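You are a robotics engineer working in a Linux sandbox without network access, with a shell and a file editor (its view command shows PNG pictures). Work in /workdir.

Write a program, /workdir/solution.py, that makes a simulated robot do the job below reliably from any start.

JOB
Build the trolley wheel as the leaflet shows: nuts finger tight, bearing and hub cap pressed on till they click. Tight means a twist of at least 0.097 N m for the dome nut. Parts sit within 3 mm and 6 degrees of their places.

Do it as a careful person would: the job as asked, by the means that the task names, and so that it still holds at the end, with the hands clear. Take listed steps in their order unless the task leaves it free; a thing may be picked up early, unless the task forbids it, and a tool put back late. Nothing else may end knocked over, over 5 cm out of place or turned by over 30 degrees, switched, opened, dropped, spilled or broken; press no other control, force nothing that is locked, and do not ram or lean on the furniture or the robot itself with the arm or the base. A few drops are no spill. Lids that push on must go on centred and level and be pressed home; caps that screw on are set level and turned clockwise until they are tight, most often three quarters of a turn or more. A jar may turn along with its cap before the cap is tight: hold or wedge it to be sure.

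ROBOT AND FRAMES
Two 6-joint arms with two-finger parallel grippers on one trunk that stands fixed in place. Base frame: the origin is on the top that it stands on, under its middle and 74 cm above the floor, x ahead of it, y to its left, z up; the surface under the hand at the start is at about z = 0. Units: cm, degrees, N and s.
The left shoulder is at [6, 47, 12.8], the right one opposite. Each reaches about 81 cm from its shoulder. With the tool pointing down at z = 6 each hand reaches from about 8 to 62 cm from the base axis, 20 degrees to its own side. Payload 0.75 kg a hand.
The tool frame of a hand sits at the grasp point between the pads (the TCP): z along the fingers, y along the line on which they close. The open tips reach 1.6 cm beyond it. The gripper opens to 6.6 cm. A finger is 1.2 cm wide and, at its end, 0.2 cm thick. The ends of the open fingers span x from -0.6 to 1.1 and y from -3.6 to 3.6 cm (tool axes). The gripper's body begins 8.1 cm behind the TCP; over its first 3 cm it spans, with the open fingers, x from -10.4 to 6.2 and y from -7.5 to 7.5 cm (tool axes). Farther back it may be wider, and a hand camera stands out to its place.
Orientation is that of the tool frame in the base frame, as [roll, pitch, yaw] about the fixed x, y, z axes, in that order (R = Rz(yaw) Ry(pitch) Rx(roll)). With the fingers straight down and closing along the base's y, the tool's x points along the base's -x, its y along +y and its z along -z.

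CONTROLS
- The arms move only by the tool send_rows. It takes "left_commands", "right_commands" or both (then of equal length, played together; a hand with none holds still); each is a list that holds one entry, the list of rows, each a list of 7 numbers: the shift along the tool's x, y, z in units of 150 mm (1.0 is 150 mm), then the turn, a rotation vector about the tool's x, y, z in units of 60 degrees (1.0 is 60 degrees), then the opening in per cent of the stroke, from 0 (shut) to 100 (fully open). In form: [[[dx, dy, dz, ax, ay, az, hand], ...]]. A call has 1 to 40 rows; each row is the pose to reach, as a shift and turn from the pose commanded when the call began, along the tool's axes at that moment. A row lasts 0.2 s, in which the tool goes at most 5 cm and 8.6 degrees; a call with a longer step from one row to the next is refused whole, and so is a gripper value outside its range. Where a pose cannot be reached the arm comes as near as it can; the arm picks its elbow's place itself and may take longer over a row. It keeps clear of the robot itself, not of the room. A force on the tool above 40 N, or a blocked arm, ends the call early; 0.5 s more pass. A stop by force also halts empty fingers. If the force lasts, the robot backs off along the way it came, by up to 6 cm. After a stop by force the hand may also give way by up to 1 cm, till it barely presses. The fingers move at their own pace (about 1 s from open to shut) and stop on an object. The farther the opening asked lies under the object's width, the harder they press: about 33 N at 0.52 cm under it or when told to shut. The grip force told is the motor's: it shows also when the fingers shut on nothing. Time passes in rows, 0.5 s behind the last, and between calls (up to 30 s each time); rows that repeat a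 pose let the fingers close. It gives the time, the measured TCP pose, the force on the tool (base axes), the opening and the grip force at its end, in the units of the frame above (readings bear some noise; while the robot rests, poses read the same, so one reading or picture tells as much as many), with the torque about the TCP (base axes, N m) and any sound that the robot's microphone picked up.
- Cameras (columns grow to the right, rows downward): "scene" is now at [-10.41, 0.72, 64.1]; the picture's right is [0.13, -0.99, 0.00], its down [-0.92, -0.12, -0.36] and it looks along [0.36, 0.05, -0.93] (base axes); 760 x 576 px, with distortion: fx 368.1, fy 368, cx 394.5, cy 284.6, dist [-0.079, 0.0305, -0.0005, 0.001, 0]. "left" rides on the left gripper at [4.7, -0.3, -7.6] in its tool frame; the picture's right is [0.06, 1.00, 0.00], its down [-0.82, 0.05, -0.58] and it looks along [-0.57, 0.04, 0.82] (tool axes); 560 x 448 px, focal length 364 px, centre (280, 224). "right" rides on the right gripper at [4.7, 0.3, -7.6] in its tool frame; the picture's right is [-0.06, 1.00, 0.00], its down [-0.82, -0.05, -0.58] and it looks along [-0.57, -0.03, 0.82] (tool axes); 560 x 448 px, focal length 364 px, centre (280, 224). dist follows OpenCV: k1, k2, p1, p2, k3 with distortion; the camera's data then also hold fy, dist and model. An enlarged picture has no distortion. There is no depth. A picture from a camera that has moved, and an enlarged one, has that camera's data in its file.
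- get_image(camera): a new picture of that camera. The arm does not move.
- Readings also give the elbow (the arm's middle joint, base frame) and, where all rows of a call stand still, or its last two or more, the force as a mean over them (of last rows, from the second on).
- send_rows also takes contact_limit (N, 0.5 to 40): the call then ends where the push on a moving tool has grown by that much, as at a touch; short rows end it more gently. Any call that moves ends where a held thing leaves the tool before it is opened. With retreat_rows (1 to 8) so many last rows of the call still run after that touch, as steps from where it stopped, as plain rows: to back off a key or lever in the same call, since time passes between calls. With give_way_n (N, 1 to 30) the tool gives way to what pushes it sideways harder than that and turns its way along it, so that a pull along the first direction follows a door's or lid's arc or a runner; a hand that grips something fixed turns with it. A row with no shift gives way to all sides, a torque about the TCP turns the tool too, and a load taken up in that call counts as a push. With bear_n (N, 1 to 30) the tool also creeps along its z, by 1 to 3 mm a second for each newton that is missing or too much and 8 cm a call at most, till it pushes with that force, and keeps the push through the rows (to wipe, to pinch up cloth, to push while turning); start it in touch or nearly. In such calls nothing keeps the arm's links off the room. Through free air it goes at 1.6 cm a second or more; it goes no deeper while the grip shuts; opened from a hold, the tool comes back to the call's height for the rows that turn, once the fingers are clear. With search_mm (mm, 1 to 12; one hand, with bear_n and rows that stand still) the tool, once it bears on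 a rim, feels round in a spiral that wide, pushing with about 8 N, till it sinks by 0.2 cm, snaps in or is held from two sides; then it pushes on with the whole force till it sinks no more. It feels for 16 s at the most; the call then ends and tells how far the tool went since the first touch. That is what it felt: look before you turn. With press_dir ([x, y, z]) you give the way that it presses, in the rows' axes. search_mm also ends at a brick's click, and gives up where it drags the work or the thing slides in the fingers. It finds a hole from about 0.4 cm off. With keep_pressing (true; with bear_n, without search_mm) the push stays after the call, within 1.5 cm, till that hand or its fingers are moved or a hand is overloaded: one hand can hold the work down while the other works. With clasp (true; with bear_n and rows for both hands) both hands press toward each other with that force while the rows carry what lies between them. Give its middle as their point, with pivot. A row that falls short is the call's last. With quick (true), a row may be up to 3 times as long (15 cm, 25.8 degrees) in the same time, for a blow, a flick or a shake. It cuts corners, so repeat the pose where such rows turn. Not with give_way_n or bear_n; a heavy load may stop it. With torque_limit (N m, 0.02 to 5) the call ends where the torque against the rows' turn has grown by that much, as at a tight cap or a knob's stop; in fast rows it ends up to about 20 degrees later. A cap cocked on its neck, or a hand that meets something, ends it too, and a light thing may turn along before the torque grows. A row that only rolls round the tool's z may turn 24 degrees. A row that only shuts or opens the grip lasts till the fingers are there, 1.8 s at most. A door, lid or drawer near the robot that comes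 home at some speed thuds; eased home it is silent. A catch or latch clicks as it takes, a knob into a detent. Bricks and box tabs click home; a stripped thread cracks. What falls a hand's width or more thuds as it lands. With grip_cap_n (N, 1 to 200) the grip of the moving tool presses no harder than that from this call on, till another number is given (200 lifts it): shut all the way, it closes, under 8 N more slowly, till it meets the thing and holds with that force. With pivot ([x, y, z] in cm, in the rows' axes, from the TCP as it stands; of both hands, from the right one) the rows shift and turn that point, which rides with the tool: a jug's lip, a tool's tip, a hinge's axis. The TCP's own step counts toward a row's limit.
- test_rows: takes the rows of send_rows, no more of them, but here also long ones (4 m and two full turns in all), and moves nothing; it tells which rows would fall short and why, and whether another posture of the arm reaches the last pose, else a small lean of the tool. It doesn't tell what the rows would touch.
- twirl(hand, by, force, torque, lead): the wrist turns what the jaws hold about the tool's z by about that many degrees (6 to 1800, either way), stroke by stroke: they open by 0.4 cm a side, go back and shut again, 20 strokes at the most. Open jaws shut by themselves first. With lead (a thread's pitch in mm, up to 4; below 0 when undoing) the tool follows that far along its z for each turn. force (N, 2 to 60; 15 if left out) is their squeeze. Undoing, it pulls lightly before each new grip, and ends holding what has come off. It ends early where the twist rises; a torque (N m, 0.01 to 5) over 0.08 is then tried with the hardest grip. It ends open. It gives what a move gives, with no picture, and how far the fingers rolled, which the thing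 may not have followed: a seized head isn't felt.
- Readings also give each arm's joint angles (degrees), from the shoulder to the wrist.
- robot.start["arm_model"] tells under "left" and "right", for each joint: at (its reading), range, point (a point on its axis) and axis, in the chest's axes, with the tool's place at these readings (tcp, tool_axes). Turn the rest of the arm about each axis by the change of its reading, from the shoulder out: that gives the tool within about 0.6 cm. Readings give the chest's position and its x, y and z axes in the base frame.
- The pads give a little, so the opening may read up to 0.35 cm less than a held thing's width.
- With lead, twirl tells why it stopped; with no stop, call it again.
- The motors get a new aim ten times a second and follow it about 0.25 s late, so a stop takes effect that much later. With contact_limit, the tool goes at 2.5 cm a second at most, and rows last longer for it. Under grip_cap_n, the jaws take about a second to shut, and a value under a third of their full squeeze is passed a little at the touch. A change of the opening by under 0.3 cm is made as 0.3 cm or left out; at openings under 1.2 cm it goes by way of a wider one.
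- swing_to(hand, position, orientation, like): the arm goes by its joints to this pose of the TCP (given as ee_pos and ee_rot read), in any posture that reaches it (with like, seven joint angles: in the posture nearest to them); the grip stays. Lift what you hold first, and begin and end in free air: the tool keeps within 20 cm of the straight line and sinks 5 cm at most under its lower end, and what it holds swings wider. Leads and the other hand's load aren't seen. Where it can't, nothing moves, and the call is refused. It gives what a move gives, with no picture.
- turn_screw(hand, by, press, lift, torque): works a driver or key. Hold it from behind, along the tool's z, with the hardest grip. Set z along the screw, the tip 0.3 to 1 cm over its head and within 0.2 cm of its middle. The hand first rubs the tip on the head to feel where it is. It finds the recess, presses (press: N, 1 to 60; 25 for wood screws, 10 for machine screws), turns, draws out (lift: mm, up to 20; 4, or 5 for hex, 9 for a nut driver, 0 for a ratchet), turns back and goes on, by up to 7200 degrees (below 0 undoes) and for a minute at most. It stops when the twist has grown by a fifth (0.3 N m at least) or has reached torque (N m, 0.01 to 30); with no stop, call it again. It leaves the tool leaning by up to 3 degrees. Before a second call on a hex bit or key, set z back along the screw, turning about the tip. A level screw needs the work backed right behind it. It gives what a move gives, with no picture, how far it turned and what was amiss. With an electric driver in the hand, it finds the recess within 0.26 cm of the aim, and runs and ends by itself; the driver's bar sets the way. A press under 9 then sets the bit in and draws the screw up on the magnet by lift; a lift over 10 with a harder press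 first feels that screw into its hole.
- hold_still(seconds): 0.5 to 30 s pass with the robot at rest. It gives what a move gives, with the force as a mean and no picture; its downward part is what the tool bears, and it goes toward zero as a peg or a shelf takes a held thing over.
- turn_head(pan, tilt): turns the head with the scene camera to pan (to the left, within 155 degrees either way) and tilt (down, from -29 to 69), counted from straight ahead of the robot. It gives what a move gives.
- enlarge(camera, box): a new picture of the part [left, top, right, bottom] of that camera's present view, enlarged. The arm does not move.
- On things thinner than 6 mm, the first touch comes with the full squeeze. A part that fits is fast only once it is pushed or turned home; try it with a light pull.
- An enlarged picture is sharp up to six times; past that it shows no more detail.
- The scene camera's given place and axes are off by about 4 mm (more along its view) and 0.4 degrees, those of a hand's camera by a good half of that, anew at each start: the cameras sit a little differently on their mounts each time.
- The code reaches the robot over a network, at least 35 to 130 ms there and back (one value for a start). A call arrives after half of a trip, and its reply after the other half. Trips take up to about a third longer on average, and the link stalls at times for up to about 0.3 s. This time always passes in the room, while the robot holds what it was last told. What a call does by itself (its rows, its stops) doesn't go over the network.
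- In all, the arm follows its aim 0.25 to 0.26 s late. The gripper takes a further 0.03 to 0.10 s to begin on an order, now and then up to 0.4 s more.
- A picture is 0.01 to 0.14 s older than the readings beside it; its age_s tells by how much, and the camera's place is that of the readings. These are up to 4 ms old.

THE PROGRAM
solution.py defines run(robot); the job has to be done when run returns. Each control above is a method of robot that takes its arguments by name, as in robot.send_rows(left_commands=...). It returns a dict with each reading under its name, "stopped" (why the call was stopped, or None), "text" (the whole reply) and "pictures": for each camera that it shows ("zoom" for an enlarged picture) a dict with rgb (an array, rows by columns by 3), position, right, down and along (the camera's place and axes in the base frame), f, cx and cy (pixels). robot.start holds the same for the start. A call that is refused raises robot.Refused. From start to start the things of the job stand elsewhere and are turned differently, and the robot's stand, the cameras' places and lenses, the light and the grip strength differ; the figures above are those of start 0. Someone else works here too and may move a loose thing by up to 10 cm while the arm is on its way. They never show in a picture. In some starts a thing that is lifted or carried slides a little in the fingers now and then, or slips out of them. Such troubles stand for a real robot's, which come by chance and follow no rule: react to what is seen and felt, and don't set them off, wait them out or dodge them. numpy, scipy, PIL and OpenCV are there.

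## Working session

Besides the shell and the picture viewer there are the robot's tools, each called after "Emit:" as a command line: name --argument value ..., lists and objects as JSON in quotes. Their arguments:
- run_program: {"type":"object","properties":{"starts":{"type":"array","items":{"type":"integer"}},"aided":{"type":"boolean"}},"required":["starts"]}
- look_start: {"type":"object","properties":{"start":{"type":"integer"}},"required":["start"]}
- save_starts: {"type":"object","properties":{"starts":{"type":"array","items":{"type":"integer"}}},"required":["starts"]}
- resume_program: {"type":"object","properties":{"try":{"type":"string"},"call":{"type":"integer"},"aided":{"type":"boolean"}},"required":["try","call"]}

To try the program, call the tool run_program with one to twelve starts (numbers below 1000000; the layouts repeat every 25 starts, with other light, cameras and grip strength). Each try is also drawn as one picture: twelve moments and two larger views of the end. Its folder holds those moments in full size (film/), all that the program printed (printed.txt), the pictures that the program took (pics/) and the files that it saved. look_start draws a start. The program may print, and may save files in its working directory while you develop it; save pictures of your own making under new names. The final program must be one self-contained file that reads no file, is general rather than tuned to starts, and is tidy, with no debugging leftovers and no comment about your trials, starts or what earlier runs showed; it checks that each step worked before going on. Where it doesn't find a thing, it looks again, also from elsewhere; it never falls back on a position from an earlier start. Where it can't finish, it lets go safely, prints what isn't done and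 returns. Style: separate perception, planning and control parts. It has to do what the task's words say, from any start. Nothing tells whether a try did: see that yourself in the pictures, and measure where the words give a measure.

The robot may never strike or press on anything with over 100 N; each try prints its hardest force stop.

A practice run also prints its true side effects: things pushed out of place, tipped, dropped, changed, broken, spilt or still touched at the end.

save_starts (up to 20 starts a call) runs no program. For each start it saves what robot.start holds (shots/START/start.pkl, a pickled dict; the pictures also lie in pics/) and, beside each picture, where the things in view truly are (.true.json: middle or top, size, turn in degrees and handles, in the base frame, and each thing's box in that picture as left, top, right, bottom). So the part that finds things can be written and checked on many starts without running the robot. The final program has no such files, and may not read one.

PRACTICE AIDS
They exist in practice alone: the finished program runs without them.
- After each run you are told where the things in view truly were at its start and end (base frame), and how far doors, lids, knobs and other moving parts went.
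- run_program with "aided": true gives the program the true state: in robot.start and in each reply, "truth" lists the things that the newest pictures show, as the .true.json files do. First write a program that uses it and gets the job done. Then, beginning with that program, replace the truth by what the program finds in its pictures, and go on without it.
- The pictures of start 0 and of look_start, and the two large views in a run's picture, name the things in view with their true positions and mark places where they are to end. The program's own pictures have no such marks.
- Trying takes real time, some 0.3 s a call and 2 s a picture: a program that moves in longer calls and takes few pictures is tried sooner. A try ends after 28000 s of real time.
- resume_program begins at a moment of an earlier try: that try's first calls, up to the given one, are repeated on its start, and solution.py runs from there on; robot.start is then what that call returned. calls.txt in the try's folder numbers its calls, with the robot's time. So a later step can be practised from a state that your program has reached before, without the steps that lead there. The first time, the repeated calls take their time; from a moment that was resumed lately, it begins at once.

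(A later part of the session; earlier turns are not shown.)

```bash
cd /workdir && ls && ls src dev && wc -l src/*
```

```text
dev
pics
runs
shots
solution.py
src
start0
dev:
allpics.py
base0.py
build.py
e1.py
e2.py
e3.py
e4.py
e5.py
fing.py
g1.py
geo.py
hough.py
lib.py
lying_set.pkl
mont.py
n.sh
src_ctx6
st.py
st2.py
sub.py
t_ly.py
t_ly2.py
t_ly3.py
t_ly4.py
t_ly5.py
t_ly6.py
t_ly7.py
t_ly8.py
t_show.py
x1.py
x10.py
x11.py
x12.py
x2.py
x3.py
x4.py
x5.py
x6.py
x7.py
x8.py
x9.py
xa.py
xh.py
z_dev.py

src:
a_base.py
b_edges.py
c_parts.py
d_find.py
e_hand.py
f_kin.py
g_arm.py
h_room.py
j_bench.py
k_build.py
   123 src/a_base.py
   234 src/b_edges.py
   223 src/c_parts.py
   142 src/d_find.py
   100 src/e_hand.py
    45 src/f_kin.py
   331 src/g_arm.py
    27 src/h_room.py
   359 src/j_bench.py
   470 src/k_build.py
  2054 total
```

```bash
cd /workdir && cat src/a_base.py src/b_edges.py src/c_parts.py
```

```text
"""Builds the trolley wheel: tyre, outer rim half, four dome nuts, spacer tube, bearing, hub cap.

Lengths are in cm. A pose is a 4 x 4 matrix. The file has four parts: geometry, perception,
control and planning.
"""
import re

import cv2
import numpy as np
from scipy.spatial.transform import Rotation

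# ======================================================================================
# Geometry
# ======================================================================================
AHEAD, _, UP = np.eye(3)


def unit(vector):
    return vector / np.linalg.norm(vector)


def pose(position=(0, 0, 0), rotation=None):
    result = np.eye(4)
    result[:3, 3] = position
    if rotation is not None:
        result[:3, :3] = rotation
    return result


def turn(rotvec):
    return Rotation.from_rotvec(rotvec).as_matrix()


def turn_z(degrees):
    return turn([0, 0, np.radians(degrees)])


def turn_y(degrees):
    return turn([0, np.radians(degrees), 0])


def rotvec_of(rotation):
    return Rotation.from_matrix(rotation).as_rotvec()


def inverse(frame):
    return pose(-frame[:3, :3].T @ frame[:3, 3], frame[:3, :3].T)


def apply(frame, points):
    return np.asarray(points, float) @ frame[:3, :3].T + frame[:3, 3]


def nudge(step):
    """The pose for a small step: a shift followed by a rotation vector in radians."""
    return pose(step[:3], turn(step[3:]))


def difference(goal, now):
    """The shift and rotation vector from one pose to another, in the axes they are given in."""
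    return np.r_[goal[:3, 3] - now[:3, 3], rotvec_of(goal[:3, :3] @ now[:3, :3].T)]


def raised(frame, height):
    return pose([0, 0, height]) @ frame


def heading(vector):
    return float(np.degrees(np.arctan2(vector[1], vector[0])))


def direction(degrees):
    return np.array([np.cos(np.radians(degrees)), np.sin(np.radians(degrees)), 0.0])


def wrap(angle, period=360.0):
    return (angle + period / 2) % period - period / 2


def yaw_of(frame):
    return heading(frame[:3, 0])


def tilt_of(frame):
    return float(np.degrees(np.arccos(min(1.0, abs(frame[2, 2])))))


def flat_distance(a, b):
    return float(np.hypot(a[0] - b[0], a[1] - b[1]))


def standing(position, yaw=0.0):
    """The pose of a part that stands upright."""
    return pose(position, turn_z(yaw))


def pointing_down(position, facing, pitch=0.0):
    """The pose of a tool with its fingers down and its camera looking towards `facing`."""
    return pose(position, turn_z(facing) @ turn_y(pitch) @ np.diag([-1.0, 1.0, -1.0]))


def facing_of(tool):
    return heading(tool[:3, 1]) - 90.0


def spokes(count):
    angle = (np.arange(count) + 0.5) * 2 * np.pi / count
    return np.c_[np.cos(angle), np.sin(angle), np.zeros(count)]


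def along_rays(points, eye, height):
    """Where the rays from `eye` through the points pass a height."""
    share = (height - eye[2]) / np.minimum(points[..., 2:] - eye[2], -1.0)
    return eye + (points - eye) * share


def clearance(points, posts):
    """How far points stay outside upright cylinders (x, y, radius, bottom, top); below zero is inside one."""
    x, y, radius, bottom, top = np.array(posts, float).T[:, :, None]
    aside = np.hypot(points[:, 0] - x, points[:, 1] - y) - radius
    return float(np.maximum(aside, np.maximum(points[:, 2] - top, bottom - points[:, 2])).min())


# ======================================================================================
# Perception: pictures and edge fitting
# ======================================================================================
class Picture:
    """One picture with its camera. `camera` is the camera's pose in the base frame."""

    def __init__(self, data):
        self.rgb = np.asarray(data["rgb"], np.float32)
        self.height, self.width = self.rgb.shape[:2]
        self.focal = np.array([data["f"], data.get("fy", data["f"])], float)
        self.centre = np.array([data["cx"], data["cy"]], float) - 0.5
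        self.dist = data.get("dist")
        u, _, v = np.linalg.svd(np.c_[data["right"], data["down"], data["along"]])
        self.camera = pose(data["position"], u @ v)
        self.hidden = np.zeros((self.height, self.width), np.float32)
        self._channels = {}

    def project(self, points):
        """Pixels of points given in the camera's frame."""
        depth = np.maximum(points[..., 2:], 0.5)
        xy = np.clip(points[..., :2] / depth, -3, 3)
        if self.dist is not None:
            k1, k2, p1, p2, k3 = self.dist
            x, y = xy[..., 0], xy[..., 1]
            r2 = x * x + y * y
            gain = 1 + r2 * (k1 + r2 * (k2 + r2 * k3))
            xy = np.stack([x * gain + 2 * p1 * x * y + p2 * (r2 + 2 * x * x),
                           y * gain + p1 * (r2 + 2 * y * y) + 2 * p2 * x * y], -1)
        return xy * self.focal + self.centre

    def pixels(self, points):
        """Pixels of points given in the base frame."""
        return self.project(apply(inverse(self.camera), points))

    def shows(self, pixels, margin=1.0):
        u, v = pixels[..., 0], pixels[..., 1]
        inside = (u > margin) & (u < self.width - 1 - margin) & (v > margin) & (v < self.height - 1 - margin)
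        return inside & (sample(self.hidden, pixels) < 0.01)

    def box_round(self, point, radius):
        """The box to enlarge so as to show `radius` cm round a point; None if that takes the whole view."""
        size = np.array([self.width, self.height])
        depth = max(apply(inverse(self.camera), point)[2], 1.0)
        half = size / self.height * max(1.15 * radius * self.focal[0] / depth, self.height / 10)
        if half[1] > 0.45 * self.height:
            return None
        middle = np.clip(self.pixels(point), half, size - half)
        return [int(value) for value in np.r_[middle - half, middle + half]]

    def hide(self, points):
        """Marks the outline of points in the camera's frame as blocked from view."""
        hull = cv2.convexHull(self.project(points).astype(np.float32))
        cv2.fillConvexPoly(self.hidden, np.round(hull).astype(np.int32), 1.0)

    def hide_part(self, kind, part):
        """Marks a small part, at a pose in the base frame, as blocked from view."""
        ring = (kind.posts[0][0] + 0.15) * spokes(16)
        self.hide(apply(inverse(self.camera) @ part, np.r_[ring - 0.1 * UP, ring + kind.height * UP]))

    def channel(self, name):
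        if name not in self._channels:
            r, g, b = cv2.split(cv2.GaussianBlur(self.rgb, (0, 0), 0.7))
            self._channels[name] = {
                "R": lambda: r,
                "grey": lambda: (r + g + b) / 3,
                "steel": lambda: np.minimum(r, b),
                "red": lambda: r - (g + b) / 2,
                "yellow": lambda: (r + g) / 2 - b,
                "blue": lambda: 60 * np.log((b + 8) / (r + 8)),
                "colour": lambda: np.maximum(b - 0.6 * r, r - 0.6 * b),
                "log": lambda: 100 * np.log((r + g + b) / 3 + 20),
            }[name]()
        return self._channels[name]

    def slopes(self, name, blur, border):
        """The gradient of a channel, blurred by some pixels, inside a border of zeros."""
        image = cv2.GaussianBlur(self.channel(name), (0, 0), 0.6 * blur)
        slope = np.dstack([cv2.Sobel(image, -1, 1, 0), cv2.Sobel(image, -1, 0, 1)]) * blur / 3
        slope[cv2.dilate(self.hidden, np.ones((3, 3))) > 0] = 0
        return np.pad(slope, ((border, border), (border, border), (0, 0)))


def sample(image, pixels):
    shape = pixels.shape[:-1]
    grid = np.asarray(pixels, np.float32).reshape(-1, shape[-1], 2)
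    values = cv2.remap(image, grid[..., 0], grid[..., 1], cv2.INTER_LINEAR, borderMode=cv2.BORDER_REPLICATE)
    return values.reshape(shape + image.shape[2:])


class Edge:
    """Points along an edge of a part. `sign` tells whether `channel` rises (1) or falls (-1)
    towards `outward`; 0 takes either."""

    def __init__(self, points, along, outward, channel, sign, weight=1.0):
        self.points, self.along, self.outward = points, along, outward
        self.channel, self.sign, self.weight = channel, sign, weight

    def only(self, keep):
        return Edge(self.points[keep], self.along[keep], self.outward[keep], self.channel, self.sign, self.weight)


def circle(centre, radius, channel, sign, count=32, weight=1.0):
    out = spokes(count)
    return Edge(np.asarray(centre) + radius * out, np.cross(UP, out), out, channel, sign, weight)


def outline(eye, profile, channel, sign, count=96, weight=1.0):
    """The silhouette of a turned part with a convex (radius, height) profile, seen from `eye`."""
    out = spokes(count)
    radius, height = np.asarray(profile, float).T
    slope = (radius - (out @ eye)[:, None]) / np.maximum(eye[2] - height, 0.1)
    pick = slope.argmax(1)
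    points = out * radius[pick, None] + UP * height[pick, None]
    return Edge(points, np.cross(UP, out), out, channel, sign, weight)


def segment(start, end, outward, channel, sign, count=8, weight=1.0):
    start, end = np.asarray(start, float), np.asarray(end, float)
    share = ((np.arange(count) + 0.5) / count)[:, None]
    along = (end - start) / np.linalg.norm(end - start)
    return Edge(start + share * (end - start), np.tile(along, (count, 1)), np.tile(outward, (count, 1)),
                channel, sign, weight)


def edge_in_picture(picture, place, edge):
    """The pixels of an edge's points, and the outward normals there."""
    if not len(edge.points):
        return np.zeros((0, 2)), np.zeros((0, 2))
    pixels = picture.project(apply(place, edge.points))
    along = picture.project(apply(place, edge.points + 0.01 * edge.along)) - pixels
    outward = picture.project(apply(place, edge.points + 0.01 * edge.outward)) - pixels
    normal = along[:, ::-1] * [1, -1] / (np.linalg.norm(along, axis=1, keepdims=True) + 1e-9)
    return pixels, normal * np.sign((normal * outward).sum(1, keepdims=True))


def match_edge(picture, place, edge, reach):
    """Looks across an edge, `reach` pixels each way, for where the picture has it.
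    Gives the points in view, their pixels as found, the normals and the edge's contrast there."""
    pixels, normal = edge_in_picture(picture, place, edge)
    offsets = np.arange(-reach - 1.0, reach + 1.01, 0.5)
    line = pixels[:, None] + offsets[:, None] * normal[:, None]
    side = normal[:, None, ::-1] * [1, -1]
    image = picture.channel(edge.channel)
    values = (sample(image, line - side) + sample(image, line) + sample(image, line + side)) / 3
    rise = values[:, 2:] - values[:, :-2]
    rise = rise * edge.sign if edge.sign else np.abs(rise)
    peak = (rise[:, 1:-1] >= rise[:, 2:]) & (rise[:, 1:-1] >= rise[:, :-2])
    merit = np.where(peak, rise[:, 1:-1], 0) * (1 - 0.5 * (offsets[2:-2] / (reach + 0.5)) ** 2)
    best = merit.argmax(1) + 1
    rows = np.arange(len(best))
    before, top, after = rise[rows, best - 1], rise[rows, best], rise[rows, best + 1]
    shift = offsets[best + 1] + 0.25 * np.clip((before - after) / np.minimum(before - 2 * top + after, -1e-6), -2, 2)
    found = pixels + shift[:, None] * normal
    seen = picture.shows(pixels, 2) & picture.shows(found, 2)
    contrast = np.where(merit.max(1) > 0, top, 0)
    return edge.points[seen], found[seen], normal[seen], contrast[seen]


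class Fit:
    """A part as fitted in a picture: `place` is its pose in the camera's frame, `share` the part
    of its edge points in view that were found, `count` their number."""

    def __init__(self, picture, place, share, count):
        self.picture, self.place, self.share, self.count = picture, place, share, count

    @property
    def pose(self):
        return self.picture.camera @ self.place


def fit_edges(picture, guess, edges_of, leeway, reach, tolerance=0.25, faint=3.0):
    """Refines the pose `guess` (camera frame) of a part whose edges, for an eye at some point in the
    part's frame, are given by `edges_of`. `leeway` is how far the guess may be off along and about
    the part's axes (cm, degrees); `reach` is how far edges are first sought (cm), and those that lie beyond
    the share `tolerance` of that count less."""
    leeway = np.r_[leeway[:3], np.radians(leeway[3:])]
    scale = picture.focal[0] / np.linalg.norm(guess[:3, 3])
    reaches = [max(2.0, reach * scale)]
    while reaches[-1] > 2.0:
        reaches.append(max(2.0, reaches[-1] * 0.6))
    step, share, count = np.zeros(6), 0.0, 0
    for pixels in [reaches[0]] + reaches + [2.0]:
        place = guess @ nudge(step)
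        edges = [edge for edge in edges_of(inverse(place)[:3, 3]) if len(edge.points)]
        matches = [match_edge(picture, place, edge, round(pixels)) for edge in edges]
        if sum(len(match[0]) for match in matches) < 12:
            return Fit(picture, place, 0.0, 0)
        points, found, normal, contrast = (np.concatenate(column) for column in zip(*matches))
        trust = np.concatenate([edge.weight * np.clip(match[3] / (3 * faint), 0, 1) * (match[3] > faint)
                                for edge, match in zip(edges, matches)])

        def misses(at):
            return ((picture.project(apply(guess @ nudge(at), points)) - found) * normal).sum(1)

        for _ in range(4):
            miss = misses(step)
            slope = np.stack([(misses(step + 1e-4 * axis) - miss) / 1e-4 for axis in np.eye(6)], 1)
            weight = trust / (1 + (miss / max(0.5, tolerance * (pixels - 2) + 0.5)) ** 2) ** 2 / (0.5 * pixels) ** 2
            step = step - np.linalg.solve(slope.T @ (weight[:, None] * slope) + np.diag(leeway ** -2),
                                          slope.T @ (weight * miss) + step / leeway ** 2)
        good = (np.abs(misses(step)) < 1.0) & (contrast > faint)
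        share, count = float(good.mean()), int(good.sum())
    return Fit(picture, guess @ nudge(step), share, count)


def sweep_edges(picture, guess, edges_of, spread, grain, yaws=(0,), sizes=(1.0,), strong=25.0):
    """Slides a part's edges over the picture in steps of `grain`, up to `spread` (cm across, cm up and down)
    from the pose `guess` (camera frame), at several yaws and distances. Gives the poses found, the best first."""
    scale = picture.focal[0] / guess[2, 3]
    stride = max(1, round(grain * scale))
    shifts = np.arange(-int(max(spread) * scale / stride), int(max(spread) * scale / stride) + 1) * stride
    allowed = np.outer(np.abs(shifts) <= spread[1] * scale, np.abs(shifts) <= spread[0] * scale)
    slopes, results = {}, []
    for yaw in yaws:
        for size in sizes:
            place = pose(guess[:3, 3] / size, guess[:3, :3] @ turn_z(yaw))
            total, weights = np.zeros((len(shifts),) * 2, np.float32), 1e-9
            for edge in edges_of(inverse(place)[:3, 3]):
                if edge.channel not in slopes:
                    slopes[edge.channel] = picture.slopes(edge.channel, stride, shifts[-1] + 1)
                for pixel, normal in zip(*edge_in_picture(picture, place, edge)):
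                    column, row = np.round(pixel).astype(int) + 1
                    if 0 < column <= picture.width and 0 < row <= picture.height:
                        window = slopes[edge.channel][row::stride, column::stride][:len(shifts), :len(shifts)]
                        rise, skew = window @ normal, np.abs(window @ [normal[1], -normal[0]])
                        rise = (rise * edge.sign if edge.sign else np.abs(rise)) - skew
                        total += edge.weight * np.clip(rise / strong, 0, 1) ** 0.5
                    weights += edge.weight
            row, column = np.unravel_index(np.where(allowed, total, -1).argmax(), total.shape)
            moved = place[:3, 3] + np.r_[[shifts[column], shifts[row]] / picture.focal * place[2, 3], 0]
            results.append((total[row, column] / weights, pose(moved, place[:3, :3])))
    return [place for _, place in sorted(results, key=lambda result: -result[0])]


# ======================================================================================
# Perception: the parts' shapes. Each part's frame is at the middle of its underside.
# ======================================================================================
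RIM_FACE = 2.6
FLANGE_TOP, POCKET_FLOOR, STUD_TOP, BOSS_TOP = 5.2, 5.8, 6.0, 6.6
STUD_PLACES = [3.9 * direction(90 * k) for k in range(4)]
HOLE_PLACES = [3.3 * direction(90 * k + 45) for k in range(4)]


def seen_past(points, eye, radius, height):
    """Which points show through a round opening at `height`."""
    crossing = along_rays(points, eye, height)
    return (np.hypot(crossing[:, 0], crossing[:, 1]) < radius) | (points[:, 2] > height)


def studded_edges(eye):
    edges = [circle(place + 2.5 * UP, 0.86, "R", 1) for place in HOLE_PLACES]
    edges.append(circle(2.5 * UP, 0.75, "R", 1))
    edges += [circle(place + STUD_TOP * UP, 0.29, "grey", 0, 12, 0.3) for place in STUD_PLACES]
    edges.append(outline(eye, [(5.8, 0.1), (5.8, 0.75), (4.75, 2.35), (4.5, 2.6)], "red", -1, weight=0.5))
    return edges


def tyred_edges(eye):
    """The studded half as it shows inside the tyre."""
    edges = [edge.only(seen_past(edge.points, eye, TYRE_BORE - 0.1, TYRE_BEAD)) for edge in studded_edges(eye)[:-1]]
    drum = circle(2.35 * UP, 4.75, "red", -1, 64, 0.5)
    bead = circle(TYRE_BEAD * UP, TYRE_BORE, "red", -1, 64, 0.1)
    return edges + [drum.only(seen_past(drum.points, eye, TYRE_BORE - 0.1, TYRE_BEAD) & (drum.outward @ eye < 0)),
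                    bead.only(bead.outward @ eye > TYRE_BORE + 0.1 * eye[2])]


def outer_edges(eye):
    edges = [circle(place + RIM_FACE * UP, 0.85, "R", 1) for place in HOLE_PLACES]
    edges += [circle(place + RIM_FACE * UP, 0.435, "R", 1, 20) for place in STUD_PLACES]
    edges.append(outline(eye, [(5.8, 1.8), (5.8, 2.42), (5.58, 2.6)], "red", -1))
    return edges


def joined_edges(eye):
    """The outer half as it shows on the wheel, in the wheel's frame."""
    edges = [circle(place + FLANGE_TOP * UP, 0.85, "R", 1) for place in HOLE_PLACES]
    for place in STUD_PLACES:
        tip = circle(place + STUD_TOP * UP, 0.29, "red", 1, 16)
        edges.append(tip.only(tip.outward @ (eye - place) < 1.5))
    return edges + [circle(BOSS_TOP * UP, 1.3, "red", 1, 32, 0.5),
                    outline(eye, [(5.8, 4.4), (5.8, 5.02), (5.58, FLANGE_TOP)], "red", -1)]


TYRE_BORE, TYRE_BEAD = 4.87, 4.15
TYRE_TREAD = [(8.8, 0.33), (9.45, 0.8), (9.8, 1.3), (9.97, 2.0), (9.97, 3.0), (9.8, 3.7), (9.45, 4.2), (8.8, 4.67),
              (7.8, 4.98)]


def tyre_edges(eye):
    far, near = (circle(TYRE_BEAD * UP, TYRE_BORE, *looks, 72) for looks in (("log", 1), ("colour", -1)))
    bottom = circle(0.85 * UP, TYRE_BORE, "colour", -1, 72)
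    wall_seen = far.outward @ eye < TYRE_BORE
    return [far.only(wall_seen), near.only(~wall_seen), bottom.only(seen_past(bottom.points, eye, TYRE_BORE, TYRE_BEAD)),
            outline(eye, TYRE_TREAD, "blue", 1, 144)]


NUT_FLATS, NUT_HEX, NUT_HEIGHT = 1.3, 0.9, 1.75
DOME_CENTRE, DOME_RADIUS = 1.15 * UP, 0.59


def dome_outline(eye, centre, axis):
    ray = unit(eye - centre)
    across = unit(np.cross(axis, ray))
    out = spokes(40)[:20] @ np.array([across, np.cross(ray, across), ray])
    return Edge(centre + DOME_RADIUS * out, np.cross(ray, out), out, "log", 0, 0.5)


def nut_edges(eye):
    corners = [NUT_FLATS / np.sqrt(3) * direction(60 * k) for k in range(7)]
    faces = [direction(60 * k + 30) for k in range(6)]
    shown = [face @ eye > NUT_FLATS / 2 + 0.05 * eye[2] for face in faces]
    edges = [dome_outline(eye, DOME_CENTRE, UP)]
    for k, face in enumerate(faces):
        top = segment(corners[k] + NUT_HEX * UP, corners[k + 1] + NUT_HEX * UP, face, "grey", -1, 8)
        ray = (eye - top.points) / np.linalg.norm(eye - top.points, axis=1, keepdims=True)
        beside_dome = np.linalg.norm(np.cross(DOME_CENTRE - top.points, ray), axis=1) > DOME_RADIUS + 0.02
        edges.append(top.only(beside_dome | shown[k]))
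        if shown[k]:
            edges.append(segment(corners[k], corners[k + 1], face, "log", 0, 8))
        if shown[k] or shown[k - 1]:
            edges.append(segment(corners[k] + 0.1 * UP, corners[k] + 0.85 * UP, np.cross(UP, eye), "log", 0, 4, 0.5))
    return edges


def nut_top_edges(eye):
    """The corners and the dome of a nut whose flats are covered or mirror what is round them."""
    return [edge.only(edge.points[:, 2] >= NUT_HEX) for edge in nut_edges(eye)]


BEARING_WIDTH, BEARING_HEIGHT = 2.6, 0.8


def bearing_edges(eye):
    top = BEARING_HEIGHT * UP
    return [circle(top, 1.22, "R", -1, 40, 0.3), circle(top, 1.1, "R", 1, 40), circle(top, 0.75, "R", -1, 32),
            circle(top, 0.51, "R", 1, 24, 0.3)]


CAP_WIDTH, CAP_HEIGHT = 4.0, 1.4


def cap_edges(eye):
    hole = circle(CAP_HEIGHT * UP, 0.55, "R", 1, 32)
    return [outline(eye, [(2.01, 0.0), (2.01, 1.2), (1.82, 1.4)], "yellow", -1, 64), hole]


TUBE_WIDTH, TUBE_LENGTH = 1.4, 4.8


def tube_top_edges(eye):
    return [circle(TUBE_LENGTH * UP, 0.51, "grey", 1, 32), circle(TUBE_LENGTH * UP, 0.634, "grey", -1, 32, 0.2)]


def tube_edges(eye):
    edges = tube_top_edges(eye)
    for side in (-1, 1):
        out = direction(heading(eye) + side * np.degrees(np.arccos(0.7 / max(np.hypot(eye[0], eye[1]), 0.8))))
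        edges.append(segment(0.7 * out + 0.2 * UP, 0.7 * out + 4.4 * UP, out, "log", 0, 16, 0.5))
    foot = circle(0.05 * UP, 0.7, "log", 0, 32, 0.5)
    return edges + [foot.only(foot.outward @ eye > 0.7)]


def lying_nut_edges(eye):
    """A nut on one of its flats, with the dome towards x."""
    foot, neck, half = -0.9, 0.1, NUT_FLATS / np.sqrt(12)
    edges = [segment((x, -half, NUT_FLATS), (x, half, NUT_FLATS), AHEAD, "R", 0) for x in (foot, neck)]
    for side in (-1, 1):
        for y, z, looks in ((half, NUT_FLATS, ("R", 0, 10)), (2 * half, NUT_FLATS / 2, ("log", 0, 5, 0.3))):
            edges.append(segment((foot, side * y, z), (neck, side * y, z), [0, side, 0], *looks))
    return edges + [dome_outline(eye, np.array([DOME_CENTRE[2] - NUT_HEIGHT / 2, 0, NUT_FLATS / 2]), AHEAD)]


def lying_tube_edges(eye):
    """The tube with its axis along x."""
    middle = 0.7 * UP
    across = unit(np.cross(AHEAD, eye - middle))
    out = spokes(24)[:12] @ np.array([across, np.cross(across, AHEAD), AHEAD])
    edges = []
    for side in (-1, 1):
        flank = middle + 0.7 * side * across
        edges.append(segment(flank - 2.2 * AHEAD, flank + 2.2 * AHEAD, side * across, "steel", -1, 16))
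        edges.append(Edge(middle + side * TUBE_LENGTH / 2 * AHEAD + 0.66 * out, np.cross(AHEAD, out),
                          np.tile(side * AHEAD, (len(out), 1)), "steel", -1))
    return edges


class Mark:
    """How a part looks from above: a channel's level, from 0 to 1, within each of several radii round its
    axis, at some height over the table. None is any level. `least` is the correlation that it takes.
    The axis of a lying part has a `length`."""

    def __init__(self, channel, height, least, rings, length=0.0):
        self.channel, self.height, self.least, self.step = channel, height, least, (rings[0][0] + length / 2) / 22
        self.templates = []
        for yaw in range(0, 180 if length else 1, 12):
            along, across = np.tensordot(turn_z(yaw)[:2, :2], self.step * np.mgrid[-22:23, -22:23], 1)
            distance = np.hypot(np.maximum(np.abs(along) - length / 2, 0), across)
            self.templates.append(np.full(distance.shape, np.nan, np.float32))
            for radius, level in rings:
                self.templates[-1][distance < radius] = level


RIM_RINGS = [(7.3, 0), (6.3, None), (5.3, 1), (4.3, None), (2.3, 1), (1.0, None)]
TYRE_RINGS = [(12.5, 1), (10.7, None), (9.3, 0), (5.2, None)]


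class Kind:
    """A kind of part. `level` is the height of its underside before it is picked up, `posts` are the
    (radius, top) of cylinders that enclose it, and `grain` is the size of its finest edges.
    It is gripped where it is `width` wide, with the fingertips `tips` above its underside. A fit has to
    find the share `good` of its edges. A part that has fallen over is a kind of its own, `fallen` from another."""

    def __init__(self, name, edges, mark, posts, grain, symmetry=0, width=0.0, tips=0.0, level=0.0, good=0.5,
                 fallen=None):
        self.name, self.edges, self.mark, self.posts, self.grain = name, edges, mark, posts, grain
        self.symmetry, self.width, self.tips, self.level, self.good = symmetry, width, tips, level, good
        self.radius, self.height = np.max(posts, 0)
        self.large, self.lies, self.stood_up = self.radius > 5, fallen is not None, fallen or self

    def posts_at(self, position, margin):
        return [(position[0], position[1], radius + margin, -5.0, self.level + top + 0.2) for radius, top in self.posts]


STUDDED = Kind("studded half", studded_edges, Mark("red", 2.6, 0.75, RIM_RINGS),
               [(5.8, 2.6), (4.3, 6.0)], 0.15, 90, width=4.9, tips=1.9)
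TYRE = Kind("tyre", tyre_edges, Mark("blue", 4.0, 0.7, TYRE_RINGS + [(2.5, 1)]),
            [(10.0, 4.0), (9.0, 5.0)], 0.25, width=5.15, tips=2.3, good=0.35)
OUTER = Kind("outer half", outer_edges, STUDDED.mark, [(5.8, 2.6), (1.7, 4.0)], 0.15, 90, width=3.4, tips=2.9)
NUT = Kind("dome nut", nut_edges, Mark("steel", 1.35, 0.6, [(1.6, 0), (0.9, None), (0.45, 1)]),
           [(0.75, NUT_HEIGHT)], 0.04, 60, width=NUT_FLATS, tips=0.27, good=0.25)
TUBE = Kind("spacer tube", tube_edges, Mark("R", 5.8, 0.6, [(1.0, 0.35), (0.7, 1), (0.52, 0)]),
            [(0.7, TUBE_LENGTH), (3.5, 0.0)], 0.04, width=TUBE_WIDTH, tips=3.6, level=1.0)
BEARING = Kind("bearing", bearing_edges, Mark("R", 0.8, 0.6, [(1.7, 0.2), (1.3, 1), (1.1, 0), (0.75, 1), (0.51, 0)]),
               [(1.3, BEARING_HEIGHT)], 0.04, width=BEARING_WIDTH, tips=0.35)
CAP = Kind("hub cap", cap_edges, Mark("yellow", 1.4, 0.72, [(3.2, 0), (2.3, None), (1.8, 1), (0.7, None), (0.45, 0)]),
           [(2.0, CAP_HEIGHT)], 0.08, width=CAP_WIDTH, tips=0.45)
LYING_NUT = Kind("lying dome nut", lying_nut_edges, NUT.mark,
                 [(1.0, NUT_FLATS)], 0.05, 360, width=NUT_FLATS, tips=0.2, good=0.45, fallen=NUT)
LYING_TUBE = Kind("lying spacer tube", lying_tube_edges, Mark("steel", 1.1, 0.72, [(1.4, 0), (0.9, None), (0.5, 1)], 3.8),
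                  [(2.5, TUBE_WIDTH)], 0.08, 180, width=TUBE_WIDTH, tips=0.2, fallen=TUBE)
TYRED = Kind("wheel", tyred_edges, Mark("red", 3.5, 0.7, [(9.0, 0), (6.5, None), (2.6, 1)]),
             TYRE.posts + [(4.3, 6.0)], 0.15, 90)
JOINED = Kind("wheel", joined_edges, Mark("red", FLANGE_TOP, 0.7, RIM_RINGS[:4]), TYRE.posts + [(4.7, 8.0)], 0.15, 90)

# Bare steel mirrors the table, so these kinds have faint edges and plain marks.
FAINT = (NUT, LYING_NUT, LYING_TUBE)
# The kinds that a loose part may turn out to be, in the order in which to try them.
SHAPES = {NUT: (LYING_NUT, NUT), TUBE: (TUBE, LYING_TUBE)}
# Kinds that pass for another, unless they fit clearly better than it.
LOOKALIKES = {STUDDED: (OUTER, 0.0), LYING_NUT: (NUT, 0.08)}
# The height of the underside of each part on the hub.
SEATS = {TUBE: 0.9, BEARING: POCKET_FLOOR, CAP: 5.5}
# What shows of a small part on the wheel, and the height of the point in it that keeps to the seat's axis.
TOPS = {NUT: (nut_top_edges, 1.0), TUBE: (tube_top_edges, TUBE_LENGTH), BEARING: (bearing_edges, 0.5),
        CAP: (cap_edges, 0.0)}
```

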